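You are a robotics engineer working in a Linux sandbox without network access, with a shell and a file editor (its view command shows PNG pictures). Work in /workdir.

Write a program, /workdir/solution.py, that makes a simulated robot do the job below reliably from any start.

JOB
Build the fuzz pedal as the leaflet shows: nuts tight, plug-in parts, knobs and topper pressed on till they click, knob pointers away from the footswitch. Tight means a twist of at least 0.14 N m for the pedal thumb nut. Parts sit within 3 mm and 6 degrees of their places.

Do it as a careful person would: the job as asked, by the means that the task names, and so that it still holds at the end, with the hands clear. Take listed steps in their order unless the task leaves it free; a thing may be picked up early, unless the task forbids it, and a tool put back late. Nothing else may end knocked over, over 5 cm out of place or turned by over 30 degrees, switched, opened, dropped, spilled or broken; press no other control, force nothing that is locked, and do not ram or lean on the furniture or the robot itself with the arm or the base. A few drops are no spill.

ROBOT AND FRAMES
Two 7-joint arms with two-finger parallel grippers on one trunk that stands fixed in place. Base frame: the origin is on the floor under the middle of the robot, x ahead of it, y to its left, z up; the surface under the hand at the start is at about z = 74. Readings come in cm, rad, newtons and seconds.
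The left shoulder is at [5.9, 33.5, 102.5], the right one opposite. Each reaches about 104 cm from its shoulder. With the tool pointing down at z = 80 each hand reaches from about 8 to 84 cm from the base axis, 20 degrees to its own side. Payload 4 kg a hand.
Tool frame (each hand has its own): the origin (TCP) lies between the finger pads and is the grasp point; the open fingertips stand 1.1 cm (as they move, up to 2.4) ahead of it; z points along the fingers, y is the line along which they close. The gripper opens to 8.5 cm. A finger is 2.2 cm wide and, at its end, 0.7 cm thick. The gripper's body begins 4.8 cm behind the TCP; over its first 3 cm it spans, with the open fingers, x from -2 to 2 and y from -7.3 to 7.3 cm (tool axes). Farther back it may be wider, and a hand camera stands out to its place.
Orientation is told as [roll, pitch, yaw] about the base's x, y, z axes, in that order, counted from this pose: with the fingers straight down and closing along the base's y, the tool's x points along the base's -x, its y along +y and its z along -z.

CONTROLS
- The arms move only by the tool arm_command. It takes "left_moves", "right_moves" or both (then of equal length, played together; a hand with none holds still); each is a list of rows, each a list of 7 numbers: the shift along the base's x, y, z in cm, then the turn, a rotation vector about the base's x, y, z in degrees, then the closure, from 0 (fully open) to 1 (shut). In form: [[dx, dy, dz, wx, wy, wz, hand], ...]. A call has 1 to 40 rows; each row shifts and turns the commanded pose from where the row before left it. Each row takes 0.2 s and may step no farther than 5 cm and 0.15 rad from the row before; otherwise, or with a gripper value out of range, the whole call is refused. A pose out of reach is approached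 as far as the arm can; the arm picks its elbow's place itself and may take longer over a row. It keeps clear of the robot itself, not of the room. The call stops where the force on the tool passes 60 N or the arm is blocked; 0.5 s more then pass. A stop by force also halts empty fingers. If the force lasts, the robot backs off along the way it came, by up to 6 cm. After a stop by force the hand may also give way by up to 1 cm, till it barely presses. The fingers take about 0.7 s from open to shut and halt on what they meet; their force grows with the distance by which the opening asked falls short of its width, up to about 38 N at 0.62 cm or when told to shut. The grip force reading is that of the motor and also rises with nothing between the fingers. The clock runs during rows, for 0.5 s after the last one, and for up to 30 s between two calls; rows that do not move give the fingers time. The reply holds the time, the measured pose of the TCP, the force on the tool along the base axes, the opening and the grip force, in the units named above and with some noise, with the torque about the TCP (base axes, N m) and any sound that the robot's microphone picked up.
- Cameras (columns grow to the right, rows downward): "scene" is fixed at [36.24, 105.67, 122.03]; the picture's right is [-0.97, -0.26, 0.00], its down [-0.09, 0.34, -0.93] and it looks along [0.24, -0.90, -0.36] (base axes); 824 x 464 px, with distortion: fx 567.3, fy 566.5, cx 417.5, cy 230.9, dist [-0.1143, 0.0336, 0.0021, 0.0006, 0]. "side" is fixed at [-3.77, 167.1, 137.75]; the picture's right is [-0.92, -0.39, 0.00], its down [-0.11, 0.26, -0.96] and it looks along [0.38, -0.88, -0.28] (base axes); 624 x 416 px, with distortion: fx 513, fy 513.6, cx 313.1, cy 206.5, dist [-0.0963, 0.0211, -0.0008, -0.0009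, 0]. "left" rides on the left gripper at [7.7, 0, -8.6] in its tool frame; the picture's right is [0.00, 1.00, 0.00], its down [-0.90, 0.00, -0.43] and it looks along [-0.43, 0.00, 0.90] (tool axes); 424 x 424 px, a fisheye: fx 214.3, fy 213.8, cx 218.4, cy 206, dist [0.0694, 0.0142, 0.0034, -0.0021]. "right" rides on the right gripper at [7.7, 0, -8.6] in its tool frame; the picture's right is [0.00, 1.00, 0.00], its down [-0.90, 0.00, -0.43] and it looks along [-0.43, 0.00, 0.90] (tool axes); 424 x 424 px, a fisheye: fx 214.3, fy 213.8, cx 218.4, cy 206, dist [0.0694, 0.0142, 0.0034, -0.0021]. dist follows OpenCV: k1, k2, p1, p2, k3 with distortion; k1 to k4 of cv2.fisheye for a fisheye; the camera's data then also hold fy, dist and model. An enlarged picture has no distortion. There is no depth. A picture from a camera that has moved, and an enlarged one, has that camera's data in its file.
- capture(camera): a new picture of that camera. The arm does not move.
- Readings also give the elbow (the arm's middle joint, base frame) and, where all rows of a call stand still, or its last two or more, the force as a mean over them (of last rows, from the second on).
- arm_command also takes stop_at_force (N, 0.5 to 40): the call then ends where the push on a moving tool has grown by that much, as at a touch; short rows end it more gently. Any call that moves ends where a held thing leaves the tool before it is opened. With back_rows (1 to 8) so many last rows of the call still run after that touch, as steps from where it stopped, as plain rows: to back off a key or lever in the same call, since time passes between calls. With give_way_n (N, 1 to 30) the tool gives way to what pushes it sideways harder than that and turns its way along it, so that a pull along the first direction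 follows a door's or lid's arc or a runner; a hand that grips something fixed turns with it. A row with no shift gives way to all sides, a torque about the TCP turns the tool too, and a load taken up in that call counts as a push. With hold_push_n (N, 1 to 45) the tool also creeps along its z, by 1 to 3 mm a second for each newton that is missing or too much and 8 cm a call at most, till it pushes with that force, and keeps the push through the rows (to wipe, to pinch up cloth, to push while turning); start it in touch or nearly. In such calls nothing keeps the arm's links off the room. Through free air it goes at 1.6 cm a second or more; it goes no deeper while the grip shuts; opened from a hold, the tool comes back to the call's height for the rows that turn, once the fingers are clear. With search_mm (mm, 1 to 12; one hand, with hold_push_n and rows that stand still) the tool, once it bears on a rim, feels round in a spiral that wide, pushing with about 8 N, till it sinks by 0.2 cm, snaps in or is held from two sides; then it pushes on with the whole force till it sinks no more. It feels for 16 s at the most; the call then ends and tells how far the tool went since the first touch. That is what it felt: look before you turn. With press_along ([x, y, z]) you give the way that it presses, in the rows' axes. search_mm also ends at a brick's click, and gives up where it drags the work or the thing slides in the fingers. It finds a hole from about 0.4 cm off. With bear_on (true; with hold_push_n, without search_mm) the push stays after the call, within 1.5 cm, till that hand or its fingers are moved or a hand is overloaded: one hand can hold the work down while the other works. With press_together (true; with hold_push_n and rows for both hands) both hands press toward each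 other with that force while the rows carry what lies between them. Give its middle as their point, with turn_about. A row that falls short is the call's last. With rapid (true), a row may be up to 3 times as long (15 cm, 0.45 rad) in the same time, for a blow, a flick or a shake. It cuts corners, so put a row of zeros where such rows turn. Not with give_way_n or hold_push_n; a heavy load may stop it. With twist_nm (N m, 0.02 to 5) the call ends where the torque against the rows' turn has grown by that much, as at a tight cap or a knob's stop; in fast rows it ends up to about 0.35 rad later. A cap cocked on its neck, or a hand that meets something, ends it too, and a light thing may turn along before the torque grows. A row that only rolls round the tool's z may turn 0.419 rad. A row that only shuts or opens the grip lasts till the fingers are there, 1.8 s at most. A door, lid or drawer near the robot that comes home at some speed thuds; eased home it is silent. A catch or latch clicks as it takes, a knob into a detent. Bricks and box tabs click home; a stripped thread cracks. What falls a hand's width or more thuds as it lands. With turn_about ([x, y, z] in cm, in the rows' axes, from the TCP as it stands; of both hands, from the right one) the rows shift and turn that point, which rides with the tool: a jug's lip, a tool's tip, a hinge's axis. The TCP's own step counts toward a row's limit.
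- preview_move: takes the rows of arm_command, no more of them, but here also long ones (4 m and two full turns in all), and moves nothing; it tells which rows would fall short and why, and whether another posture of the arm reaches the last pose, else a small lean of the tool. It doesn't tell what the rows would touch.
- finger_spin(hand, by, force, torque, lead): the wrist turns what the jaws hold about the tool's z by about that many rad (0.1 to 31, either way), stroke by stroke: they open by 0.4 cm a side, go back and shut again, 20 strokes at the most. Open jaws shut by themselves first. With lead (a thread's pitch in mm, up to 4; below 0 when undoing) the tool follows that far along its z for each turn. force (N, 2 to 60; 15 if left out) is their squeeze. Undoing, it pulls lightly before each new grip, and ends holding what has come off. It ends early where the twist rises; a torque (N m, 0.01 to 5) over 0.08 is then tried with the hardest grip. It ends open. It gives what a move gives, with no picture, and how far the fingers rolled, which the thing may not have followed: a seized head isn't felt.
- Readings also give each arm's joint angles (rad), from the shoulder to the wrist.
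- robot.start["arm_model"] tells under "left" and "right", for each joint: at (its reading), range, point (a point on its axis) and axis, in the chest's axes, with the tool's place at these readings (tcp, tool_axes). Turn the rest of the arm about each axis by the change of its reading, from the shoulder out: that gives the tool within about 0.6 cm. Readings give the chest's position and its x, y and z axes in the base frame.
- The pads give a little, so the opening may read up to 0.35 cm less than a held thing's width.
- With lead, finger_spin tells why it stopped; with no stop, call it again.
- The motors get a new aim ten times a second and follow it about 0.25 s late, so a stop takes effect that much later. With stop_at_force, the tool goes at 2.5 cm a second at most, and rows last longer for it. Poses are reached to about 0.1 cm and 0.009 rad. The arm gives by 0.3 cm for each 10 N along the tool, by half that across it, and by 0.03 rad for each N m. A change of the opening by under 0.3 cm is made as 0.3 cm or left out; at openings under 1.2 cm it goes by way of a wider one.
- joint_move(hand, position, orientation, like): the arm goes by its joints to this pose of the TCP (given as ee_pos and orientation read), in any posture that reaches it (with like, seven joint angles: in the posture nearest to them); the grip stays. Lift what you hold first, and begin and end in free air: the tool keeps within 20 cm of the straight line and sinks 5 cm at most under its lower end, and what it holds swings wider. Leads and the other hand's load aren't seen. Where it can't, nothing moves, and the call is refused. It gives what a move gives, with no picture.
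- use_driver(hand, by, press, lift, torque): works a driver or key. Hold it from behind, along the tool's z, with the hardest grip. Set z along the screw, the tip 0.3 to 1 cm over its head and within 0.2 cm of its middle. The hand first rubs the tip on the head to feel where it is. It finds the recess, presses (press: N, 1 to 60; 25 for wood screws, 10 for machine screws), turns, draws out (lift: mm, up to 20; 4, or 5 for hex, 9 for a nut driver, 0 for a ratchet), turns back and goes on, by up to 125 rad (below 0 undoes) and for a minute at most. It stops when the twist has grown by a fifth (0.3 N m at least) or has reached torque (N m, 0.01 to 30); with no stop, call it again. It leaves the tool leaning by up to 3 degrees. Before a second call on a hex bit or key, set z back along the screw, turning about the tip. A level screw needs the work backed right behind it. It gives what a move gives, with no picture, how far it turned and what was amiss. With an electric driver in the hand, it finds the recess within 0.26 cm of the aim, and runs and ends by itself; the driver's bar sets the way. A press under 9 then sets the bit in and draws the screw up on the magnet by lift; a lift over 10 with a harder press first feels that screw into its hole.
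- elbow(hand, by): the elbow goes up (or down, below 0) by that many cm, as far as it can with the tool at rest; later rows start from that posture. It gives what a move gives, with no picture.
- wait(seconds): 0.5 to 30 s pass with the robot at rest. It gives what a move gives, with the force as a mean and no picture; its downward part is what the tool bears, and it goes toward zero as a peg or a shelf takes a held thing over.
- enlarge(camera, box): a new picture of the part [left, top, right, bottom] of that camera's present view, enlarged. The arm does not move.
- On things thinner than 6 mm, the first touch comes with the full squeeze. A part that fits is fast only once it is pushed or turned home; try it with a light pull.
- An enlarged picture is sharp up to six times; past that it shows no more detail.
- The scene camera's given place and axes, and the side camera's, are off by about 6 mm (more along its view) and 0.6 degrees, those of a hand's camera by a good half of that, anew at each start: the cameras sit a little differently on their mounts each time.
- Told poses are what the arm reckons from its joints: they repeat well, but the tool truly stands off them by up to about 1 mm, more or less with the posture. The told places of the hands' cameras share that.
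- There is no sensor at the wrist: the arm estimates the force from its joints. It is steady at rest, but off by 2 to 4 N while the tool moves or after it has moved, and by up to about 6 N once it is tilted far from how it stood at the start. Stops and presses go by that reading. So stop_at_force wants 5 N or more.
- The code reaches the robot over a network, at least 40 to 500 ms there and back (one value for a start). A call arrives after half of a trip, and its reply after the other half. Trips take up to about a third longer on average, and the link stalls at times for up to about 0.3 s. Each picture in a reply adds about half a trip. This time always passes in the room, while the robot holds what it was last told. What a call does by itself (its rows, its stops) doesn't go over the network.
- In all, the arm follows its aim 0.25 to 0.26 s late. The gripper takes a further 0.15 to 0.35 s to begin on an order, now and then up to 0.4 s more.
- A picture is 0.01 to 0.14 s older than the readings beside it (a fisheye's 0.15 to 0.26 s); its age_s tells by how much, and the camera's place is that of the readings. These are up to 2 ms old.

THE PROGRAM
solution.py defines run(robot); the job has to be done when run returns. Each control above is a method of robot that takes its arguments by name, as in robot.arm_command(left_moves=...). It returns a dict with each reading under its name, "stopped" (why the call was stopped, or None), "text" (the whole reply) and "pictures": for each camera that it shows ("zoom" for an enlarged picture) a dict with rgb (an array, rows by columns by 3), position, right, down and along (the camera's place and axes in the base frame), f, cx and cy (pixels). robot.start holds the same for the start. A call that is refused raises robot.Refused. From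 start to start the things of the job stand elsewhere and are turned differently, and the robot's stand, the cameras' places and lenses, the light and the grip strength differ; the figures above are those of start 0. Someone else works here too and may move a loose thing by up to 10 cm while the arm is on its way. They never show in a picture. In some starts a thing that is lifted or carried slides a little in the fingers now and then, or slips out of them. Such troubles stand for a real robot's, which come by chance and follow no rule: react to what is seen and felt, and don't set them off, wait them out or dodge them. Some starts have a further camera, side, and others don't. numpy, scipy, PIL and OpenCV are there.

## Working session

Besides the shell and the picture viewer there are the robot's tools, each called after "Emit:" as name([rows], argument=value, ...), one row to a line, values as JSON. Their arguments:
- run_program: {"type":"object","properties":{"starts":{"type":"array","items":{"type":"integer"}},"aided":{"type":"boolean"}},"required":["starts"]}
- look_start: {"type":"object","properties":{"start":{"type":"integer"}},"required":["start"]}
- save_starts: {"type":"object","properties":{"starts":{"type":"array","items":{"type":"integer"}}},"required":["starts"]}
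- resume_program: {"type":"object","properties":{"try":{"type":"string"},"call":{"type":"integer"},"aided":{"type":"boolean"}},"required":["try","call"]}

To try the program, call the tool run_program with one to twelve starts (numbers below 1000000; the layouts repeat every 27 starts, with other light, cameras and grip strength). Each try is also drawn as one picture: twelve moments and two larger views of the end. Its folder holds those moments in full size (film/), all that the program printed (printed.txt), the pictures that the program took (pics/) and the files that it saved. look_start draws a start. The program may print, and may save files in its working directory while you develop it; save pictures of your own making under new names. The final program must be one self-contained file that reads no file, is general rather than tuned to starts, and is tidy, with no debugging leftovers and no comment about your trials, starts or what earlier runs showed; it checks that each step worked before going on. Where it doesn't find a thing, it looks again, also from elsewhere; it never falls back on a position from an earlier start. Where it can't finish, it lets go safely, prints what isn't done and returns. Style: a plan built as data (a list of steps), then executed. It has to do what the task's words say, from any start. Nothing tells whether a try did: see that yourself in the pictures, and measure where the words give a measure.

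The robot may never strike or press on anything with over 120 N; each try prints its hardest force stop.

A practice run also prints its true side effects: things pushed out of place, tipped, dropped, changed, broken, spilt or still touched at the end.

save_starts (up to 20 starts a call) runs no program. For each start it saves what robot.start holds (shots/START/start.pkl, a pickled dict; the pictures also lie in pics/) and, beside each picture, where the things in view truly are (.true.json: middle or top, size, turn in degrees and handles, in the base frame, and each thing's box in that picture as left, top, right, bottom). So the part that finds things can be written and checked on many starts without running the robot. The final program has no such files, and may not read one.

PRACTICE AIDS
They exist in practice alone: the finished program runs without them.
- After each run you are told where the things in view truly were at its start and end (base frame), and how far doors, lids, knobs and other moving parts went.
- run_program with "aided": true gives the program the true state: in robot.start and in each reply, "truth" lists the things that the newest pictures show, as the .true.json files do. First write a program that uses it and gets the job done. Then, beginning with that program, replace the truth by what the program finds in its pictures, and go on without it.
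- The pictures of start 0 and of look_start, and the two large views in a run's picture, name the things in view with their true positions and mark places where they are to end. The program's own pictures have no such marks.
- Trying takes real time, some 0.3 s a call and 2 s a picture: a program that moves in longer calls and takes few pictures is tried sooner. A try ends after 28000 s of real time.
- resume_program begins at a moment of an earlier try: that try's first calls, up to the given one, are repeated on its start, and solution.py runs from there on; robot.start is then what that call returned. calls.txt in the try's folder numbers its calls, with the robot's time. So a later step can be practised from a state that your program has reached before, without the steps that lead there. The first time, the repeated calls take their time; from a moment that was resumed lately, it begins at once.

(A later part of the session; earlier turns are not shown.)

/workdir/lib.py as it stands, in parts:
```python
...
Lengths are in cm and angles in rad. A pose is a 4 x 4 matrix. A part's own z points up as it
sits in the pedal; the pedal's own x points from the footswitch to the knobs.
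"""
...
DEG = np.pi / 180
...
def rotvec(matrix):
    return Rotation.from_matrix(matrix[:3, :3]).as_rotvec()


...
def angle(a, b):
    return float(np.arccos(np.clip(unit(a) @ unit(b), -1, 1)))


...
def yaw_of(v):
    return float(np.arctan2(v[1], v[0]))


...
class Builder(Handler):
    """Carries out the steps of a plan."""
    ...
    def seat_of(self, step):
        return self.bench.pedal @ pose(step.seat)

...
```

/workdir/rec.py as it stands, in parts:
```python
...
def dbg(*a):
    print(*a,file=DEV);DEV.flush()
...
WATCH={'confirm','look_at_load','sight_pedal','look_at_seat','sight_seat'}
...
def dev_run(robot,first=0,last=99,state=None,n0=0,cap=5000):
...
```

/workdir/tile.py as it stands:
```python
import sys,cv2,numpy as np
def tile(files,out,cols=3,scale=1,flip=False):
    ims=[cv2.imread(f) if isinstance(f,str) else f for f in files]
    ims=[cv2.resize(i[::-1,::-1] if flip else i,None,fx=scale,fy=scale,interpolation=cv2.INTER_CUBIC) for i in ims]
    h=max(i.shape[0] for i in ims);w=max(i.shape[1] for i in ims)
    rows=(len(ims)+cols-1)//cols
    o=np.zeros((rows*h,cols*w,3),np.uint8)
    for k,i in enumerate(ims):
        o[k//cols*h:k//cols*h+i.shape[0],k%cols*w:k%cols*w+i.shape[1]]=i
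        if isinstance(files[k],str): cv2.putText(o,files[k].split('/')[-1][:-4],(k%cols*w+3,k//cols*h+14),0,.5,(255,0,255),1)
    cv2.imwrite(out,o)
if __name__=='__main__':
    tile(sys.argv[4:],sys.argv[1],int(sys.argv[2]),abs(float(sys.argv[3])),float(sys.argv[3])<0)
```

```bash
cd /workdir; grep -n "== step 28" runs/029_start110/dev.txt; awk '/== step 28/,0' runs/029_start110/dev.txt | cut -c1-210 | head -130
```

```text
882:== step 28 press the red knob
== step 28 press the red knob
PICK red knob [ 58.726 -31.22   75.999] t0 l c1.4 -60/25>-45/25 (-0.60,0.60) w2.12 -> [76.151 -5.589 81.726] t0
  803 t2219 cross_to<travel r [ 46.01 -45.57 100.42] F [0.5 0.4 2. ] w 3.01  
  804 t2225 cross_to<travel l [ 58.62 -31.23  81.85] F [-1.4  0.6  1.7] w 3.17  
  805 fit confirm red knob 0.72 n126 d [ 0.156 -0.031  0.   ] r [ 0. -0.  0.] at [ 58.882 -31.25   75.999]
  806 t2227 steady<take_hold l [ 58.76 -31.21  80.06] F [-0.5 -0.2  1.9] w 3.17  
  807 t2229 steady<take_hold l [ 58.69 -31.09  80.1 ] F [0.2 0.2 1.6] w 3.17  
  808 t2230 descend<take_hold l [ 58.72 -31.1   77.86] F [ 0.9 -1.1  0.9] w 3.17  
  809 t2231 set_opening<take_hold l [ 58.72 -31.09  77.88] F [ 0.5 -1.1  1.6] w 2.18  
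  810 t2232 pick_up<_rpick l [ 58.79 -31.04  80.42] F [ 0.  -0.6  2. ] w 2.18  
  811 t2234 cross_to<travel l [ 67.07 -16.61  86.36] F [-0.1 -0.1  0.6] w 0.0  stopped in row 7 (left hand): the held thing left the tool; the commanded pose is now the measured one
!! Trying to press the red knob: the left hand was stopped on its way: stopped in row 7 (left hand): the held thing left the tool; the commanded pose is now the measured one.
  812 t2236 set_opening<let_go l [ 67.08 -16.63  86.4 ] F [0.6 0.2 1.7] w 1.28  
  813 t2237 let_go<free_hands l [ 67.03 -16.59  88.88] F [-0.1 -1.   0.5] w 1.28  
  814 t2241 cross_to<travel l [ 45.98  45.61 100.4 ] F [ 1.1 -0.4  0.4] w 1.28  
  815 t2244 cross_to<travel r [ 57.62 -12.31  86.08] F [ 0.9 -1.7  0. ] w 3.01  
  817 t2247 cross_to<travel r [ 61.1  -24.68  86.14] F [ 0.6 -0.5  1.2] w 3.01  
  819 t2250 cross_to<travel r [ 67.94 -16.17  86.13] F [ 0.  -0.9  0.6] w 3.01  
  816 rec [ 67.2 -16.8]  0.0s
  821 t2253 cross_to<travel r [ 45.93 -45.64 100.49] F [-1.   1.4  1.8] w 3.01  
  822 t2255 cross_to<travel l [51.7  40.98 96.91] F [ 2.  -0.6  1.1] w 1.28  
  824 t2258 cross_to<travel l [72.65 41.21 96.93] F [ 0.5 -0.6 -0.5] w 1.28  
  826 t2261 cross_to<travel l [72.64 21.7  96.96] F [ 0.3 -0.5  0.6] w 1.28  
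  828 t2264 cross_to<travel l [51.69 22.09 96.95] F [ 0.6 -1.1 -0.4] w 1.28  
  830 t2266 cross_to<travel l [52.38  2.83 96.93] F [ 0.2 -0.2  1.5] w 1.28  
  832 t2270 cross_to<travel l [73.    2.1  96.97] F [ 0.3 -0.4  2.2] w 1.28  
  834 t2274 cross_to<travel l [ 45.92  45.58 100.41] F [ 1.1 -1.6  1. ] w 1.28  
  835 t2276 cross_to<travel r [ 52.06 -40.81  97.15] F [-0.4  0.2  0.8] w 3.01  
  837 t2278 cross_to<travel r [ 72.98 -41.06  97.15] F [-1.3 -0.2  0.9] w 3.01  
  839 t2281 cross_to<travel r [ 72.9  -21.54  97.18] F [-0.1 -1.4 -0.5] w 3.01  
  841 t2284 cross_to<travel r [ 51.99 -21.91  97.16] F [ 0.3  0.  -0.3] w 3.01  
  843 t2289 cross_to<travel r [ 53.05 -17.72  86.17] F [-0.8 -1.6  1.7] w 3.01  
  845 t2292 cross_to<travel r [ 55.59 -30.17  86.12] F [ 0.2 -1.6  1.6] w 3.01  
  847 t2295 cross_to<travel r [ 63.15 -22.25  86.12] F [-0.6 -0.1  1.4] w 3.01  
  844 rec [ 62.3 -22.8] red knob 0.92 t89; 1.4s
STOCK call 848 lacking []
STATE S848 call 848 real 6108 cpu 245
PICK red knob [ 61.872 -22.713  76.179] t90 r c3.2 147/-35>12/55 (-0.15,0.30) w2.12 -> [59.    23.    76.149] t0
  849 t2310 cross_to<travel r [ 60.83 -22.08  81.78] F [-1.  -0.6  2.4] w 3.01  
  851 t2312 confirm<pick_up r [ 60.83 -22.07  87.78] F [0.7 0.4 0.8] w 3.01  
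  852 fit confirm red knob 0.63 n250 d [-0.006 -0.006 -0.091] r [0. 0. 1.] at [ 61.866 -22.719  76.088]
  853 t2315 steady<take_hold r [ 60.82 -22.13  79.89] F [-1.4  0.1  2.5] w 3.01  
  854 t2317 steady<take_hold r [ 60.69 -22.03  79.96] F [-0.2  0.2  3.7] w 3.01  
  855 t2318 descend<take_hold r [ 60.75 -22.06  77.72] F [-0.4  0.5  4.5] w 3.01  
  856 t2320 set_opening<take_hold r [ 60.74 -22.06  77.72] F [-0.5  0.4  4.5] w 1.98  
  857 t2321 pick_up<_rpick r [ 60.77 -22.07  80.23] F [-0.9  1.2  2.1] w 1.98  
  858 t2327 cross_to<travel r [57.45 22.45 81.37] F [-0.1  0.4  2.9] w 1.98  
  859 fit look_at_load red knob 0.56 n76 d [ 0.003 -0.001  0.004] r [-0. -0. -0.] at [-0.129 -0.001  2.089]
  859 fit look_at_load red knob 0.72 n76 d [-0.079 -0.003  0.089] r [-0.  0. -0.] at [-0.211 -0.003  2.174]
  859 fit look_at_load red knob 0.71 n76 d [-0.07  -0.002  0.08 ] r [-0.   0.3 -0.1] at [-0.202 -0.002  2.164]
  860 t2328 set_down<fetch r [57.48 22.45 79.01] F [-0.1  1.   2. ] w 1.98  
  861 t2330 descend<set_down r [57.48 22.42 77.41] F [-0.3  0.3  3.7] w 1.98  
  862 t2331 set_opening<let_go r [57.47 22.4  77.38] F [-0.8  0.1  5. ] w 2.72  
  863 t2333 let_go<set_down r [57.5  22.45 79.84] F [ 0.  -0.3  1.8] w 2.72  
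  864 t2337 cross_to<travel r [48.49 21.69 86.14] F [ 0.4 -0.6  0.6] w 2.72  
  866 t2340 cross_to<travel r [58.1  12.72 86.18] F [-0.6  0.1 -0.8] w 2.72  
  868 t2342 cross_to<travel r [59.41 23.72 86.13] F [ 0.5 -0.4  0.1] w 2.72  
  865 rec [59. 23.] red knob 0.97 t0; 1.7s
PICK red knob [59.06  22.776 75.999] t0 l c1.1 30/5>-48/5 (0.00,0.60) w2.12 -> [69.133  1.132 81.807] t0
  870 t2352 cross_to<travel r [ 46.04 -45.73 100.36] F [-0.3  0.8  0.8] w 2.72  
  871 t2356 cross_to<travel l [58.83 22.62 81.83] F [2.7 0.7 1.1] w 3.07  
  872 fit confirm red knob 0.70 n125 d [ 0.094 -0.009 -0.   ] r [-0. -0.  0.] at [59.154 22.767 75.999]
  873 t2358 steady<take_hold l [58.9 22.6 80. ] F [-0.5  0.4  1.2] w 3.07  
  874 t2360 steady<take_hold l [58.99 22.75 80.01] F [ 0.1 -0.3  0.2] w 3.07  
  875 t2362 descend<take_hold l [58.98 22.73 77.72] F [ 0.2 -0.3 -0.8] w 3.07  
  876 t2363 set_opening<take_hold l [59.02 22.75 77.87] F [0.3 1.3 1.3] w 2.18  
  877 t2364 pick_up<_rpick l [58.99 22.73 80.33] F [1.  1.2 1.2] w 2.18  
  878 t2368 cross_to<travel l [67.51  2.8  86.66] F [-0.5  0.2  0.7] w 2.18  
  880 fit sight_pedal S:face plate 0.77 n179 d [-0.082  0.049  0.009] r [-0. -0. -0.] at [72.676 -2.191 76.316]
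  881 t2370 sight_seat<line_up l [64.26  6.39 86.64] F [-0.2 -0.1  1. ] w 2.18  
  882 fit sight_seat T:red knob 0.07 n252 d [ 0.026  0.025 -0.001] r [-0.  0. -0.] at [69.075  1.208 76.313]
  883 fit look_at_load red knob 0.56 n117 d [0.003 0.004 0.006] r [0. 0. 0.] at [-0.044  0.004  1.88 ]
  883 fit look_at_load red knob 0.64 n120 d [-0.032  0.009  0.067] r [-0. -0. -0.] at [-0.079  0.009  1.942]
  883 fit look_at_load red knob 0.69 n119 d [-0.003  0.006  0.032] r [-0.2 -1.2 -0. ] at [-0.049  0.006  1.907]
  884 t2372 line_up<plug_in l [68.92  1.26 86.75] F [1.8 0.6 0.8] w 2.18  
  885 t2373 descend<line_up l [68.96  1.23 85.97] F [-0.4  1.1  0.9] w 2.18  
  886 t2375 steady<line_up l [68.91  1.23 85.16] F [-1.1 -0.2  1.6] w 2.18  
  887 t2377 steady<line_up l [68.94  1.23 85.11] F [ 0.6 -0.4  1. ] w 2.18  
  888 t2379 steady<line_up l [69.03  1.21 85.21] F [-0.9  0.1 -0.8] w 2.18  
  889 t2380 descend<sink l [69.05  1.28 83.72] F [1.5 0.6 1.8] w 2.18  
  890 t2382 push_home<plug_in l [68.99  1.24 83.26] F [-0.3  0.2  8.5] w 2.18  
  891 t2383 push_home<plug_in l [69.    1.23 83.26] F [ 0.7 -0.4  5.7] w 2.18  
  892 t2385 set_opening<let_go l [69.01  1.3  83.24] F [2.3 0.8 1.9] w 2.91  
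  893 t2386 let_go<plug_in l [69.02  1.26 85.51] F [-1.3 -0.8  1. ] w 2.94  
  894 t2387 look_at_seat<press l [69.02  1.24 87.95] F [ 0.3 -0.3  1.3] w 2.94  
  895 fit look_at_seat red knob 0.52 n125 d [ 0.201 -0.24  -0.038] r [0. 0. 0.] at [69.25   0.943 81.776]
  896 t2389 cross_to<travel l [69.73  0.6  88.97] F [0.5 0.4 0.9] w 0.0  
  897 t2391 steady<push_with_fingertips l [69.79  0.57 86.19] F [-1.  -0.8  1.6] w 0.0  
  898 t2393 steady<push_with_fingertips l [69.81  0.63 86.42] F [ 0.6 -0.7  1.5] w 0.0  
  899 t2395 descend<sink l [69.81  0.64 84.87] F [-0.2  0.9  5.1] w 0.0  
  900 t2396 push_home<push_with_fingertips l [69.8   0.64 84.87] F [0.5 1.1 8.4] w 0.0  
  901 t2398 push_home<push_with_fingertips l [69.8   0.65 84.86] F [-0.4  0.7 11.6] w 0.0  
  902 t2399 push_home<push_with_fingertips l [69.81  0.64 84.87] F [-0.7  1.4  6.5] w 0.0  
  903 t2403 wiggle<push_with_fingertips l [69.99  0.52 84.85] F [-4.9  2.8 26.2] w 0.0  
  904 t2407 wiggle<push_with_fingertips l [69.92  0.55 84.9 ] F [ 1.2 -2.   6.5] w 0.0  
  905 t2409 push_home<push_with_fingertips l [69.91  0.55 84.9 ] F [ 2.1 -0.8  8.7] w 0.0  
  906 t2410 push_home<push_with_fingertips l [69.91  0.55 84.89] F [ 0.7  0.  12.2] w 0.0  
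  907 t2412 push_home<push_with_fingertips l [69.91  0.55 84.89] F [-0.6  0.  16.5] w 0.0  
  908 t2413 push_home<push_with_fingertips l [69.9   0.55 84.88] F [-0.2  0.3 19.5] w 0.0  
  909 t2415 push_home<push_with_fingertips l [69.89  0.56 84.88] F [-0.1 -0.3 23.2] w 0.0  
  910 t2416 push_home<push_with_fingertips l [69.89  0.56 84.87] F [-2.1  0.9 27.9] w 0.0  
  911 t2418 push_home<push_with_fingertips l [69.88  0.57 84.87] F [-3.1  0.5 33.1] w 0.0  
  912 t2420 push_home<push_with_fingertips l [69.87  0.57 84.87] F [-3.9  1.1 38.6] w 0.0  
  913 t2422 push_home<push_with_fingertips l [69.9   0.59 84.92] F [-1.2  1.8  5. ] w 0.0  stopped in row 5 (left hand): the arm was blocked; the commanded pose is now the measured one
  914 t2423 push_home<push_with_fingertips l [69.9   0.6  84.92] F [-0.4  0.4  5.9] w 0.0  
  915 t2427 wiggle<push_with_fingertips l [70.14  0.51 84.88] F [-4.2  3.1 26.2] w 0.0  
  916 t2431 wiggle<push_with_fingertips l [70.02  0.55 84.88] F [-0.1  0.5  6.2] w 0.0  
  917 t2432 push_with_fingertips<press l [69.92  0.69 87.06] F [-0.5  0.1 -1.4] w 0.0  
  918 t2434 set_opening<push_with_fingertips l [69.92  0.69 87.04] F [-0.2 -0.4  0.5] w 3.01  
  919 t2435 look_at_seat<push_with_fingertips l [69.96  0.65 89.54] F [0.4 1.  1.7] w 3.01  
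  920 fit look_at_seat red knob 0.24 n126 d [-0.115 -0.131 -0.   ] r [ 0. -0.  0.] at [68.935  1.052 81.814]
!! Trying to press the red knob: the red knob does not sit in its seat.
  921 t2437 cross_to<travel l [64.44 10.64 92.84] F [ 0.2 -1.4  2.3] w 3.01  
  923 t2439 cross_to<travel l [58.54 -0.85 92.84] F [-0.7  0.5  2.7] w 3.01  
  925 t2441 cross_to<travel l [69.48  0.82 92.8 ] F [ 0.3 -0.9  2.8] w 3.01  
  922 rec [69.   1.2] red knob 0.89 t0; 1.5s
PICK red knob [69.451  0.872 81.414] t0 l c1.8 -45/10>-45/10 (0.60,0.30) w2.12 -> [69.049  1.183 81.814] t0
  927 t2446 cross_to<travel l [68.74  1.55 87.38] F [-1.3  0.3  1.2] w 3.01  
  928 fit confirm red knob 0.64 n92 d [-0.032 -0.013 -0.   ] r [-0.  0. -0.] at [69.419  0.859 81.414]
  929 t2449 steady<take_hold l [68.7   1.55 85.59] F [1.1 0.9 2.3] w 3.01  
  930 t2450 descend<take_hold l [68.7   1.54 83.38] F [ 0.3 -0.6 -0.1] w 3.01  
  931 t2451 set_opening<take_hold l [68.69  1.53 83.42] F [ 0.2 -0.7  0.2] w 2.18  
  932 t2452 pick_up<_rpick l [68.64  1.59 85.89] F [ 1.6 -0.3 -1.1] w 2.18  
  933 t2455 cross_to<travel l [66.72  3.5  86.84] F [ 0.6 -0.4  1.3] w 2.18  
  935 fit sight_pedal S:face plate 0.76 n193 d [ 0.052 -0.007  0.029] r [-0.  -0.   0.1] at [72.726 -2.197 76.343]
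  936 t2457 sight_seat<line_up l [63.36  6.83 86.81] F [ 0.2 -0.1  2.5] w 2.18  
  937 fit sight_seat T:red knob 0.12 n298 d [-0.047 -0.114  0.007] r [ 0. -0. -0.] at [69.049  1.06  76.348]
  938 fit look_at_load red knob 0.57 n124 d [-0.036  0.005 -0.019] r [ 0. -0.  0.] at [0.59  0.005 2.129]
  938 fit look_at_load red knob 0.64 n124 d [-0.074  0.01   0.022] r [ 0. -0.  0.] at [0.553 0.01  2.17 ]
  938 fit look_at_load red knob 0.64 n124 d [-0.061  0.009  0.002] r [-0.  -0.5 -0. ] at [0.566 0.009 2.15 ]
```

View /workdir/runs/029_start110/film.png

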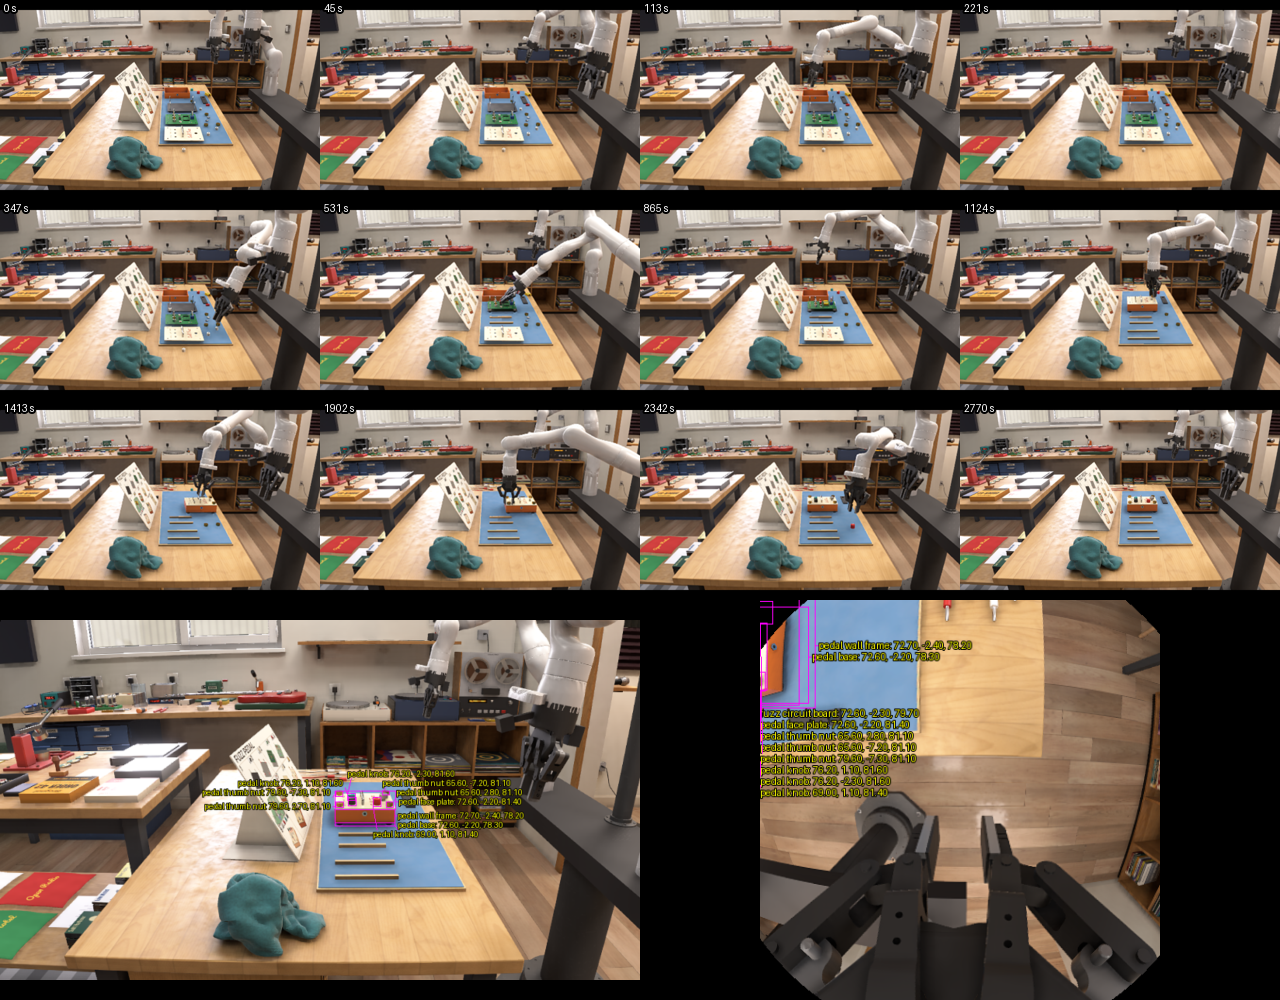

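```bash
cd /workdir; awk '/== step 14/,/== step 21/' runs/029_start120/dev.txt | grep -v "cross_to\|steady\|descend\|let_go\|look_at_load" | cut -c1-190 | head -90
```

```text
== step 14 make room
STATE 15 call 461 real 1943 cpu 195
== step 15 lay the wall frame
  463 fit sight_pedal S:circuit board 0.86 n606 d [-0.025  0.012  0.004] r [-0.  0.  0.] at [72.555 -7.439 76.238]
PICK wall frame [ 73.466 -24.96   75.107] t0 r c0.7 0/10>0/10 (0.30,1.05) w0.25 -> [72.58  -7.451 76.234] t0
  465 fit confirm wall frame 0.93 n394 d [-0.004  0.012 -0.098] r [ 0.2 -0.1  0.1] at [ 73.462 -24.948  75.01 ]
  468 t956 set_opening<take_hold r [ 70.01 -31.31  79.52] F [-0.2 -1.3  2.8] w 0.27  
  469 t957 pick_up<_rpick r [ 69.99 -31.3   82.04] F [-1.2  0.4 -0.9] w 0.27  
  472 t962 line_up<lay r [ 69.12 -13.82  87.71] F [ 1.1  0.1 -0.8] w 0.27  
  480 t975 look_at_seat<lay r [ 69.01 -13.75  85.84] F [ 2.3 -0.7  2. ] w 1.27  
  481 fit look_at_seat wall frame 0.72 n399 d [-0.06  -0.06  -0.072] r [-0.2 -0.  -0.4] at [72.498 -7.499 76.166]
   T pedal base [72.5, -7.5, 78.3] -90.0 0
   T pedal wall frame [72.5, -7.5, 78.2] -90.0 0
STATE 16 call 481 real 1998 cpu 198
== step 16 lay the face plate
  484 fit sight_pedal S:circuit board 0.81 n493 d [-0.021 -0.023 -0.055] r [-0.   0.  -0.2] at [72.537 -7.462 76.183]
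PICK face plate [74.017 25.528 72.038] t0 l c0.7 -90/20>-90/20 (0.00,1.05) w0.70 -> [72.558 -7.439 76.238] t0
  486 fit confirm face plate 0.98 n227 d [ 0.02  -0.045  0.084] r [-0.1 -0.4  0.1] at [74.037 25.484 72.122]
  489 t994 set_opening<take_hold l [74.23 26.1  79.6 ] F [-0.6 -0.9  1.1] w 0.81  
  490 t996 pick_up<_rpick l [74.18 26.04 82.11] F [ 1.3  0.4 -1.5] w 0.81  
  493 t1002 line_up<lay l [72.6  -6.62 86.41] F [-0.9  0.5 -1.5] w 0.81  
  501 t1015 look_at_seat<lay l [72.18 -6.89 88.49] F [0.4 0.  0.5] w 1.59  
  502 fit look_at_seat face plate 0.90 n227 d [-0.02  -0.019  0.032] r [-0.   0.1 -0.1] at [72.519 -7.479 76.214]
   T pedal base [72.5, -7.5, 78.3] -90.0 0
   T pedal face plate [72.6, -7.5, 81.5] -90.0 0
STATE 17 call 502 real 2062 cpu 200
== step 17 screw the thumb nut
PICK thumb nut [62.866  1.733 75.689] t0 r c0.3 105/0>-60/0 (0.00,0.45) w2.07 -> [ 65.523 -12.438  80.983] t0
  505 fit confirm thumb nut 0.78 n127 d [ 0.047 -0.048  0.   ] r [-0.  0.  0.] at [62.913  1.685 75.689]
  508 t1032 set_opening<take_hold r [62.96  1.74 77.77] F [ 0.4 -0.4  2.2] w 2.08 T[63.0,1.7,75.7]^1 
  509 t1033 pick_up<_rpick r [62.97  1.75 80.35] F [ 1.  -0.5  0.7] w 2.08 T[63.0,1.7,78.3]^1 
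  512 fit sight_pedal S:face plate 0.85 n286 d [-0.021 -0.02   0.109] r [ 0.  -0.  -0.2] at [72.518 -7.48  76.292]
  513 t1042 sight_seat<line_up r [62.2  -6.29 86.42] F [-1.1 -1.6  2.5] w 2.08 T[62.2,-6.3,84.4]^1 
  514 fit sight_seat T:thumb nut 0.46 n220 d [ 0.009 -0.096 -0.073] r [ 0. -0.  0.] at [ 65.495 -12.536  76.215]
  516 t1044 line_up<screw r [ 65.63 -12.45  86.52] F [-0.9  1.  -0.6] w 2.08 T[65.6,-12.4,84.5]^1 
  522 t1113 spin<screw r [ 65.53 -12.51  83.43] F [-1.3  0.2 -0.2] w 3.16  fingers rolled: 14.312 strokes: 6
  523 t1190 spin<screw r [ 65.59 -12.54  83.23] F [-0.9  0.8  0. ] w 3.16  fingers rolled: 13.491 strokes: 7 stopped: the twist at the wrist rose to the torque asked for
  526 t1194 look_at_seat<screw r [ 65.59 -12.57  88.22] F [ 0.3 -0.4  0.1] w 3.83  
  527 fit look_at_seat thumb nut 0.80 n128 d [-0.056 -0.062  0.029] r [ 0.  0. -0.] at [ 65.431 -12.502  81.118]
   T pedal base [72.5, -7.5, 78.3] -90.0 0
   T pedal thumb nut [65.5, -12.5, 81.2] -66.0 0
STATE 18 call 527 real 2635 cpu 204
== step 18 screw the thumb nut
PICK thumb nut [62.253 12.432 75.689] t0 l c1.0 -30/0>-142/0 (0.00,0.45) w2.07 -> [65.546 -2.44  81.088] t0
  530 fit confirm thumb nut 0.78 n128 d [ 0.016 -0.019 -0.   ] r [-0. -0.  0.] at [62.268 12.413 75.689]
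  534 t1211 set_opening<take_hold l [62.28 12.43 77.84] F [1.2 0.7 2. ] w 2.05 T[62.3,12.4,75.7]^0 
  535 t1212 pick_up<_rpick l [62.22 12.44 80.38] F [ 1.8  0.4 -0.2] w 2.05 T[62.3,12.4,78.2]^0 
  538 fit sight_pedal S:face plate 0.89 n242 d [0.027 0.002 0.076] r [-0.  -0.   0.1] at [72.543 -7.48  76.364]
  539 t1220 sight_seat<line_up l [62.28  1.52 86.62] F [ 2.4 -0.3  0.6] w 2.05 T[62.3,1.5,84.5]^0 
  540 fit sight_seat T:thumb nut 0.38 n220 d [-0.07  -0.041 -0.095] r [ 0. -0.  0.] at [65.496 -2.486 76.266]
  542 t1222 line_up<screw l [65.45 -2.39 86.64] F [1.  1.  0.4] w 2.05 T[65.5,-2.4,84.5]^0 
  548 t1302 spin<screw l [65.49 -2.52 83.45] F [0.3 0.8 1.3] w 2.97  fingers rolled: 16.755 strokes: 6
  549 t1367 spin<screw l [65.48 -2.43 83.31] F [0.6 0.5 0.2] w 2.97  fingers rolled: 11.519 strokes: 6 stopped: the twist at the wrist rose to the torque asked for
  552 t1371 look_at_seat<screw l [65.43 -2.47 88.32] F [-0.4  0.9  1.5] w 3.75  
  553 fit look_at_seat thumb nut 0.79 n127 d [-0.086 -0.03  -0.013] r [-0.  0. -0.] at [65.48  -2.474 81.148]
   T pedal base [72.5, -7.5, 78.3] -90.0 0
   T pedal thumb nut [65.5, -2.5, 81.2] -73.0 0
   T pedal thumb nut [65.5, -12.5, 81.2] -66.0 0
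STATE 19 call 553 real 3162 cpu 208
== step 19 screw the thumb nut
  556 fit sight_pedal S:face plate 0.94 n229 d [0.004 0.026 0.01 ] r [-0.  0. -0.] at [72.546 -7.452 76.371]
  559 t1395 set_opening<take_hold r [72.66 -7.53 84.02] F [-2.3 -1.5  1.6] w 0.81  
  560 t1401 drag<slide_pedal r [62.05 -2.91 84.04] F [ 6.2 -5.4  1.6] w 0.81  
  561 t1404 drag<slide_pedal r [61.72 -2.67 84.05] F [ 2.7 -1.8  1. ] w 0.81  
  564 t1408 slide_pedal<screw r [61.17 -2.5  86.5 ] F [ 0.6 -1.5 -1.3] w 1.59  
  565 fit sight_pedal S:face plate 0.94 n201 d [-0.072 -0.024  0.001] r [-0.  -0.   0.3] at [61.619 -2.631 76.371]
PICK thumb nut [57.869 10.433 75.689] t0 r c0.4 -60/0>-84/0 (0.00,0.45) w2.07 -> [68.568 -7.7   81.171] t0
  567 fit confirm thumb nut 0.02 n128 d [ 0.044  0.001 -0.   ] r [-0.  0. -0.] at [57.913 10.433 75.689]
!! Trying to screw the thumb nut: the thumb nut is no longer where it was.
  570 rec [57.9 10.4]  0.0s
  598 rec [66.3  7. ] thumb nut 0.94 t0; 1.5s
STOCK call 602 lacking []
STATE S602 call 602 real 3380 cpu 231
PICK thumb nut [ 50.235 -12.759  74.589] t180 l c6.8 -30/55>81/-35 (-0.75,0.00) w2.07 -> [59.    23.5   76.274] t90
  604 fit confirm thumb nut 0.76 n168 d [ 0.033  0.04  -0.   ] r [-0. -0. -0.] at [ 50.269 -12.719  74.589]
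  608 t1508 set_opening<take_hold l [ 49.   -12.02  76.49] F [ 1.5 -0.4  2.4] w 2.08 T[50.2,-12.8,74.6]^180 
  609 t1510 pick_up<_rpick l [ 48.94 -11.94  78.94] F [ 1.1 -1.5  0.4] w 2.08 T[50.2,-12.7,77.0]^180 
  612 t1518 set_down<fetch l [59.64 25.44 79.11] F [-0.2 -0.1  1. ] w 2.08 T[59.4,23.6,77.6]^90 
  617 rec [59.  23.5] thumb nut 0.85 t90; 1.5s
PICK thumb nut [59.64  23.549 76.124] t90 l c3.9 -98/-35>-90/55 (-0.30,0.15) w2.07 -> [ 59.5   -33.     75.839] t0
  624 t1561 confirm<pick_up l [59.76 21.85 87.65] F [1.8 0.2 0.5] w 3.16  
  625 fit confirm thumb nut 0.75 n257 d [ 0.015 -0.055 -0.033] r [ 0.  -0.   1.2] at [59.655 23.494 76.091]
  628 t1567 set_opening<take_hold l [59.41 21.79 77.84] F [1.3 0.8 2.1] w 1.97 T[59.7,23.5,76.1]^90 
  629 t1568 pick_up<_rpick l [59.43 21.81 80.36] F [ 1.2  0.  -0.5] w 1.97 T[59.7,23.5,78.6]^90 
  632 t1575 set_down<fetch l [ 59.45 -31.2   79.12] F [-0.6 -0.1  0. ] w 1.97 T[59.5,-33.0,77.4]^2 
  637 rec [ 59.5 -33. ] thumb nut 0.82 t0; 1.4s
PICK thumb nut [ 59.471 -32.994  75.689] t0 r c0.4 -105/0>17/0 (0.00,0.45) w2.07 -> [68.594 -7.655 81.115] t0
  644 fit confirm thumb nut 0.81 n128 d [ 0.027 -0.005 -0.   ] r [-0.  0. -0.] at [ 59.499 -32.999  75.689]
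  648 t1610 set_opening<take_hold r [ 59.43 -33.02  77.79] F [ 0.4 -2.1  1.5] w 2.08 T[59.4,-33.0,75.7]^0 
  649 t1611 pick_up<_rpick r [ 59.49 -32.93  80.36] F [-2.3 -0.4  0.3] w 2.08 T[59.5,-32.9,78.3]^0 
```

```bash
cd /workdir; awk '/== step 20/,/== step 21/' runs/029_start120/dev.txt | grep -v "cross_to\|steady\|descend\|let_go\|look_at_load" | cut -c1-190 | head -20; cat sv.py; cat src/p15_models.py | sed -n 95,171p
```

```text
== step 20 screw the thumb nut
!! Trying to screw the thumb nut: there is no way to take hold of the thumb nut.
  694 rec [66.2  6.9] thumb nut 0.84 t0; 1.7s
STOCK call 698 lacking []
STATE S698 call 698 real 4402 cpu 287
!! Trying to screw the thumb nut: there is no way to take hold of the thumb nut.
  722 rec [66.2  6.9] thumb nut 0.90 t0; 1.9s
STOCK call 726 lacking []
STATE S726 call 726 real 4490 cpu 303
!! Trying to screw the thumb nut: there is no way to take hold of the thumb nut.
  750 rec [66.3  7. ] thumb nut 0.91 t0; 1.7s
STOCK call 754 lacking []
STATE S754 call 754 real 4566 cpu 319
!! Trying to screw the thumb nut: there is no way to take hold of the thumb nut.
  778 rec [66.3  7. ] thumb nut 0.79 t0; 1.7s
STOCK call 782 lacking []
STATE S782 call 782 real 4643 cpu 335
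!! Trying to screw the thumb nut: there is no way to take hold of the thumb nut.
  806 rec [66.2  7. ] thumb nut 0.85 t0; 1.7s
STOCK call 810 lacking []
"""python3 sv.py rundir firstcall stateName [kind]: redo the survey's spots offline"""
from dv import *
import sys
from types import SimpleNamespace as NS
def bench_of(d,state,n0,ntiles=10):
    S=pickle.load(open(f'{d}/state{state}.pkl','rb'))
    rig=Rig(NS(start=pickle.load(open(d+'/start.pkl','rb'))));B=Bench(rig)
    B.mat.pose=S['mat'];B.pedal=S['pedal'];B.clutter=S['clutter'].astype(np.float32);B.astray=False
    B.loose=[Thing(KIND[n],T,a) for n,T,a in S['loose']];B.fixtures=[Thing(KIND[n],T) for n,T in S['fixtures']]
    B.built=[(KIND[n],T) for n,T in S['built']]
    if n0 is not None:
        V=[]
        for r in iviews(d):
            if r['n']>=n0 and r['tag']=='photograph':V.append(mk(r))
            if len(V)==ntiles:break
        B.tiles=[Tile(v,m,B.mat.place[2]+.2) for v,m in zip(V,NEAR_TILES)]
    return B
if __name__=='__main__':
    B=bench_of('runs/'+sys.argv[1],sys.argv[3],int(sys.argv[2]))
    kinds=[k for k in SMALL_KINDS if len(sys.argv)<5 or sys.argv[4] in k.name]
    keep=B.loose;B.loose=[t for t in keep if t.kind in PLATES]
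    rgb,src=mosaic(B.tiles);im=rgb[..., ::-1].copy()
    S=sorted(B.spots(False),key=lambda s:-s.promise(kinds))[:50]
    for s in S:
        r,c=cells(s.place);cv2.circle(im,(int(c),int(r)),14,(255,0,255),1)
    im=np.ascontiguousarray(im[::-1,::-1][150:720,150:1350])
    for s in S:
        r,c=cells(s.place);cv2.putText(im,f'{s.promise(kinds):.2f}',(1499-int(c)-150+10,799-int(r)-150),0,.4,(0,255,255),1)
    cv2.imwrite('pics/a.png',im)


def knob_shape():
    return Shape([Cone(1.08, -0.9, 0.88, top=0.97)], [Ring(0.33, -0.9, side=-1)])


def base_shape():
    posts = [Cone(0.24, 0.3, 5.15, xy, rims=(False, False)) for xy in POSTS]
    return Shape([Box((-8.5, 8.5), (-6.5, 6.5), (-0.3, 0), UNDERSIDE)] + posts,
                 bulk=[Cone(0.2, 5.1, POST_TOP, xy) for xy in POSTS], step=0.12)


def board_shape():
    (m, _), (c, _), (f, _), z = MODULE_SOCKET, CRADLE, FOOTSWITCH, BOARD_TOP
    solids = [Box((-8.1, 8.1), (-6.1, 6.1), (z - 0.16, z), UNDERSIDE), Box((f - 0.9, f + 0.9), (-0.9, 0.9), (z, z + 1.8)),
              Box((m - 0.6, m + 0.6), (-1.1, 1.1), (z, z + 0.6), UNDERSIDE),
              Cone(0.5, z + 3.4, z + 4.4, FOOTSWITCH, rims=(False, False))]
    solids += [Cone(0.6, z, z + 0.6, xy, rims=(False, True), sides=False) for xy in SOCKETS]
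    solids += [Cone(0.85, z, z + 1.3, xy, rims=(False, True), sides=False) for xy in POTS]
    solids += [Cone(0.3, z + 3.1, z + 4.15, xy, rims=(False, False)) for xy in POTS]
    marks = [Ring(0.3, z, xy) for xy in POSTS] + [Ring(0.3, z + 0.6, xy) for xy in SOCKETS]
    bulk = [Cone(0.35, z + 1.3, z + 3.1, xy) for xy in POTS] + [Cone(0.6, z + 1.8, z + 3.4, FOOTSWITCH)]
    for s in (-1, 1):
        bulk += [Box((c - 1.6, c + 1.6), (s * 2.5, s * 2.7), (z, z + 0.6))]
        bulk += [Box((c + t * 1.4, c + t * 1.6), (s * 0.8, s * 2.7), (z, z + 0.6)) for t in (-1, 1)]
    return Shape(solids, marks, bulk, step=0.12)


def frame_shape():
    walls, marks = [], []
    for s in (-1, 1):
        walls += [Box((-8.5, 8.5), (s * 6.25, s * 6.5), (0, 4)), Box((s * 8.25, s * 8.5), (-6.5, 6.5), (0, 4)),
                  Box((-1.8, 1.8), (s * 6.5, s * 6.75), (1.3, 2.7))]
        for x, y, z, inward in ((8.5, 6.5, 4, 0), (8.25, 6.25, 4, 0), (8.5, 6.5, 0, -1), (8.25, 6.25, 0, 1)):
            marks += [Stroke((-x, s * y, z), (x, s * y, z), -s * inward * Y if inward else Z),
                      Stroke((s * x, -y, z), (s * x, y, z), -s * inward * X if inward else Z)]
    return Shape(marks=marks, bulk=walls, step=0.12)


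def face_shape():
    z = FACE_TOP
    holes = [Ring(0.3, z, xy) for xy in POSTS] + [Ring(0.45, z, xy) for xy in POTS] + [Ring(0.7, z, FOOTSWITCH)]
    handle = [Box((0.15, 0.85), (-3.8, 3.8), (z + 1.7, z + 2.4))] + [Cone(0.35, z, z + 1.7, (0.5, y)) for y in (-3.5, 3.5)]
    return Shape([Box((-8.5, 8.5), (-6.5, 6.5), (z - 0.2, z), UNDERSIDE)], holes, handle, step=0.12)


SPACER = Kind("spacer", spacer_shape(), ("pale",), (X,), True)
NUT = Kind("thumb nut", nut_shape(), ("gold",), (), True)
TRANSISTOR = Kind("transistor", transistor_shape(), (), (), True)
MODULE = Kind("module", module_shape(), ("red",), (Z,))
BATTERY = Kind("battery", battery_shape(), ("gold", "dark"), (X, Y, Z))
TOPPER = Kind("topper", Shape([Cone(1.25, -0.6, 0.6, top=1.12)], [Ring(0.54, -0.6, side=-1)]), (), (), True)
BLACK_KNOB, TEAL_KNOB, RED_KNOB = (Kind(f"{name} knob", knob_shape(), (colour,), (), True)
                                   for name, colour in (("black", "dark"), ("teal", "teal"), ("red", "red")))
BASE = Kind("base", base_shape(), ("dark",), (Z,))
BOARD = Kind("circuit board", board_shape(), ("green",))
FRAME = Kind("wall frame", frame_shape(), ("orange",), (Z,))
FACE = Kind("face plate", face_shape(), ("pale",))
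HOLDER = Kind("holder", Shape([Box((-1.5, 1.5), (-6.3, 6.3), (0, 0.8), UNDERSIDE)], step=0.12), ("dark",), (Z,))
RESTS = Kind("rests", Shape(bulk=[Box((-8.6, 8.6), (-4.2, 4.2), (0, 0.95))]), ())
MAT = Kind("mat", Shape(bulk=[Box((-16, 16), (-38, 38), (-1.1, 0))]), ("blue",))
KNOBS = [BLACK_KNOB, TEAL_KNOB, RED_KNOB]
SMALL_KINDS = [SPACER, NUT, *KNOBS, TOPPER, TRANSISTOR, MODULE, BATTERY]

# The big parts: half their length and width, and the height of their origin over the mat as they lie ready.
PLATES = {BASE: ((8.5, 6.5), 1.08), BOARD: ((8.1, 6.1), 1.07 - BOARD_TOP), FRAME: ((8.5, 6.5), 0.0),
          FACE: ((8.5, 6.5), 1.2 - FACE_TOP), HOLDER: ((1.5, 6.3), 0.0)}
SLABS = {BASE: 0.0, BOARD: BOARD_TOP, FACE: FACE_TOP}

# For round parts: the width, and the stretch of the axis along which the pads touch.
BARRELS = {SPACER: (1.4, -0.6, 0.6), NUT: (2.07, -0.3, 0.6), TRANSISTOR: (0.95, -0.5, 0.57), TOPPER: (2.45, -0.6, 0.6),
           **{knob: (2.12, -0.9, 0.88) for knob in KNOBS}}

BORE = Shape(marks=[mark for mark in NUT.shape.drawn if isinstance(mark, Ring)], bulk=NUT.shape.solid, step=0.04)

# Pins and legs, as corner points.
PRONGS = {TRANSISTOR: [Cone(0.27, -1.1, -0.6).skin(0.3)], MODULE: [Box((-0.2, 0.2), (-0.78, 0.78), (-1.15, -0.64)).skin(0.3)]}
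```

```bash
cd /workdir; cat dv.py | head -60; python3 sv.py 029_start120 670 S698
```

```text
from lib import *
import pickle,glob
from tile import tile
np.set_printoptions(precision=3,suppress=True,linewidth=170)
def told(p):
    R=np.stack([p['right'],p['down'],p['along']],1);u,_,vt=np.linalg.svd(R)
    return pose(p['position'],u@vt)
NOM=pose([7.69,0,-8.59],np.stack([[0,1,0],unit([-.9027,0,-.4303]),unit([-.4303,0,.9027])],1))
def oldview(f,opening=8.53,fix=np.eye(4)):
    p=pickle.load(open(f,'rb'));c=told(p)
    return View(p,c@fix,c@inv(NOM),opening)
def draw(v,items,scale=2,crop=None,gamma=.8):
    im=cv2.resize((255*(v.rgb[...,::-1]/255.)**gamma).astype(np.uint8),None,fx=scale,fy=scale,interpolation=cv2.INTER_CUBIC)
    allp=[]
    for k,(s,T) in enumerate(items):
        _,uv,_=v.outline(s,T)
        for u in (uv+.5)*scale-.5:
            cv2.circle(im,tuple(int(round(a*16)) for a in u),12,[(255,0,255),(0,255,255),(0,0,255),(255,255,0)][k%4],-1,cv2.LINE_AA,4);allp.append(u)
    if crop and allp:
        c=((np.min(allp,0)+np.max(allp,0))/2).astype(int)
        im=cv2.getRectSubPix(im,(crop,crop),(float(c[0]),float(c[1])))
    return im
def loadall(f):
    out=[]
    with open(f,'rb') as h:
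        while True:
            try:out.append(pickle.load(h))
            except EOFError:return out
def run_dir(k):
    return sorted(glob.glob(f'/workdir/runs/{int(k):03d}_*'))[-1] if str(k).isdigit() else k
def views(d):
    out=[]
    for r in loadall(run_dir(d)+'/views.pkl'):
        r['rgb']=cv2.imdecode(r.pop('jpg'),1)
        v=View(r,r['camera'],r['tool'],r['opening']);v.n=r['n'];v.tag=r['tag'];v.hand=r['hand'];v.truth=r['truth'];out.append(v)
    return out
def log(d):return loadall(run_dir(d)+'/log.pkl')
def label(im,t):
    im=np.ascontiguousarray(im).copy();cv2.putText(im,str(t),(3,14),0,.5,(255,0,255),1);return im
def sheet(V,out='pics/a.png',cols=4,scale=1):tile([label(v.rgb[...,::-1],f'{v.n} {v.tag}') for v in V],out,cols,scale)
def iviews(d):
    with open(run_dir(d)+'/views.pkl','rb') as h:
        while True:
            try:yield pickle.load(h)
            except EOFError:return
def mk(r):
    r=dict(r);r['rgb']=cv2.imdecode(r.pop('jpg'),1)
    v=View(r,r['camera'],r['tool'],r['opening']);v.n=r['n'];v.tag=r['tag'];v.hand=r['hand'];v.truth=r['truth'];return v
def pick(d,n,count=1):
    out=[]
    for r in iviews(d):
        if r['n']>=n:out.append(mk(r))
        if len(out)==count:break
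    return out
KIND={k.name:k for k in SMALL_KINDS+list(PLATES)+[RESTS]}
```

View /workdir/pics/a.png

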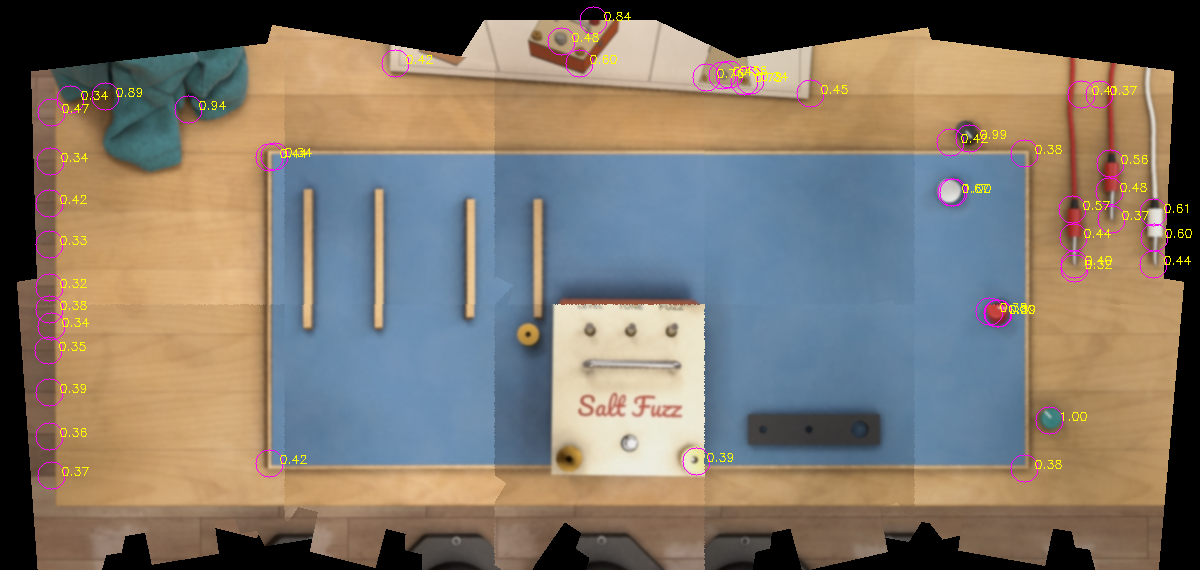

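```bash
cd /workdir; for s in 110 112 114 115 116 117 118 119 120 121 133 129; do echo "-- $s"; grep INSPECT runs/029_start$s/dev.txt | sed -e 's/INSPECT //; s/germanium //; s/clipping //; s/pedal knob/k/; s/block //; s/footswitch //; s/  */ /g' | cut -c1-150; done
```

```text
-- 110
-- 112
-- 114
-- 115
-- 116
-- 117
-- 118
-- 119
-- 120
-- 121
-- 133
-- 129
```

```bash
cd /workdir; grep -c . runs/029_start110/dev.txt; awk '/== step 8/,/== step 9/' runs/029_start110/dev.txt | cut -c1-200; awk '/== step 27/,/== step 28/' runs/029_start110/dev.txt | cut -c1-200; tail -30 runs/029_start110/solution.py | head -20
```

```text
1214
== step 8 straighten the module
  290 t564 cross_to<travel l [ 46.06  45.53 100.09] F [0.  0.2 1. ] w 3.01  
  291 t568 cross_to<travel r [63.07  0.38 85.79] F [0.4 0.6 0.6] w 2.05  
  293 t571 cross_to<travel r [ 68.56 -11.39  85.78] F [1.  0.4 0. ] w 2.05  
  295 t574 cross_to<travel r [73.12 -2.27 85.75] F [ 0.9  1.8 -0.4] w 2.05  
  297 fit sight_pedal S:circuit board 0.88 n545 d [-0.102  0.006 -0.053] r [ 0.  -0.  -0.1] at [72.616 -2.607 76.17 ]
   T pedal base [72.5, -2.5, 78.3] -90.0 0
   T clipping module [73.2, -2.6, 78.6] 90.0 1
STATE 9 call 297 real 1289 cpu 101
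== step 9 press the transistor
== step 27 straighten the teal knob
  796 t2208 cross_to<travel r [65.95  0.8  88.14] F [ 0.6 -0.5  1.1] w 3.01  
  798 t2210 cross_to<travel r [ 71.26 -11.07  88.67] F [0.5 1.3 0.4] w 3.01  
  800 t2212 cross_to<travel r [75.83 -1.88 88.68] F [ 0.2 -0.7 -0.2] w 3.01  
  802 fit sight_pedal S:face plate 0.97 n99 d [ 0.027  0.004 -0.024] r [0. 0. 0.] at [72.535 -2.204 76.226]
  801 pointer inspect -1.6
   T pedal base [72.5, -2.2, 78.3] -90.0 0
STATE 28 call 802 real 6001 cpu 233
== step 28 press the red knob
    if state:load_state(b,state);b.bench.astray=False
    try:
        for i,step in list(enumerate(PLAN))[first:last]:
            if i in globals().get('SKIP',()):continue
            dbg('== step',i,step)
            ok=b.perform(step,PLAN[i+1:])
            if step.kind:tru(b.rig,'base',step.kind.name.split()[-1])
            save_state(b,i+1)
            if not ok:
                print('FAILED',i,step)
                if step.kind in PLATES or step.kind is SPACER or step.kind is None:break
            if globals().get('AFTER'):AFTER(b,i,step)
        else:print('built')
        b.withdraw()
    except Enough:print('TIME CAP')
    return b
_tk=Bench.take_stock
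def _rtk(self,w):
    _tk(self,w);dbg('STOCK call',self.rig.robot.n,'lacking',[k.name for k in self.lacking(w,[*SMALL_KINDS,*PLATES])])
    save_state(type('B',(),dict(bench=self,rig=self.rig))(),'S%d'%self.rig.robot.n)
```

```bash
cd /workdir; cat > full.py <<'EOF'
_inspect=Builder.inspect
def inspect(self,step):
    off=_inspect(self,step);seat=self.seat_of(step)
    T=[t for t in self.rig.readings.get('truth') or [] if np.linalg.norm(np.array(t['centre'])-seat[:3,3])<1.0 and max(t['size'])<6]
    dbg('INSPECT',step.kind.name,'d',off[:3,3].round(2),'r',(rotvec(off)/DEG).round(1),'lean %.1f'%(angle(off[:3,2],Z)/DEG),'truth',[(t['name'],t['tilt'],t['yaw']) for t in T],'pedal yaw %.1f'%(yaw_of(self.bench.pedal[:3,0])/DEG))
    return off
Builder.inspect=inspect
WATCH|={'inspect'}
def run(robot):dev_run(robot,cap=9000)
EOF
cat fin.py; cat t55.py
```

```text
"""python3 fin.py rundirs: last truth of each thing relative to the base"""
import sys,pickle,numpy as np
np.set_printoptions(precision=2,suppress=True,linewidth=200)
for d in sys.argv[1:]:
    f=open(f'runs/{d}/log.pkl','rb');last={}
    while 1:
        try:n,name,k,r=pickle.load(f)
        except Exception:break
        T=r.get('truth') or []
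        b=[t for t in T if 'base' in t['name']]
        if not b:continue
        b=b[0];a=np.radians(b['yaw']+90);R=np.array([[np.cos(a),np.sin(a),0],[-np.sin(a),np.cos(a),0],[0,0,1]])
        if R[0,0]<0:R=np.diag([-1,-1,1])@R
        for t in T:
            p=R@(np.array(t['centre'])-b['centre'])
            if t is not b and abs(p[0])<8 and abs(p[1])<6:last[t['name']+str(np.round(p[:2]/4).astype(int)) if 'spacer' in t['name'] or 'nut' in t['name'] or 'transistor' in t['name'] else t['name']]=(p,t['tilt'],n)
    print(d,'; '.join(f"{k.split()[-1][:4] if '[' not in k else k.split('[')[0].split()[-1][:4]} {v[0]}^{v[1]}".replace('[ ','[') for k,v in last.items() if 'spacer' not in k))
import pickle,sys,numpy as np,glob
np.set_printoptions(precision=2,suppress=True,linewidth=200)
def log(d):
    f=open(f'runs/{d}/log.pkl','rb')
    while 1:
        try:yield pickle.load(f)
        except Exception:return
if __name__=='__main__':
  if len(sys.argv)>3:
    for n,name,k,r in log(sys.argv[1]):
        if int(sys.argv[2])<=n<=int(sys.argv[3]) and name!='enlarge':
            h=k.get('hand') or ('left' if 'left_moves' in k else 'right')
            print(n,name,h[0],len(k.get(h+'_moves',[])),np.array(r[h+'_ee_pos']),np.array(r[h+'_orientation']),np.array(r[h+'_joint angles']),np.array(r[h+'_elbow']))
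  else:
    for d in sorted(glob.glob('runs/028*')):
        d=d[5:];J={'left':[],'right':[]}
        for n,name,k,r in log(d):
            if name=='joint_move':print(d,n,'joint_move')
            for h in J:
                if h+'_joint angles' in r:J[h].append(r[h+'_joint angles'])
        for h in J:print(d,h[0],np.min(J[h],0),np.max(J[h],0))
```

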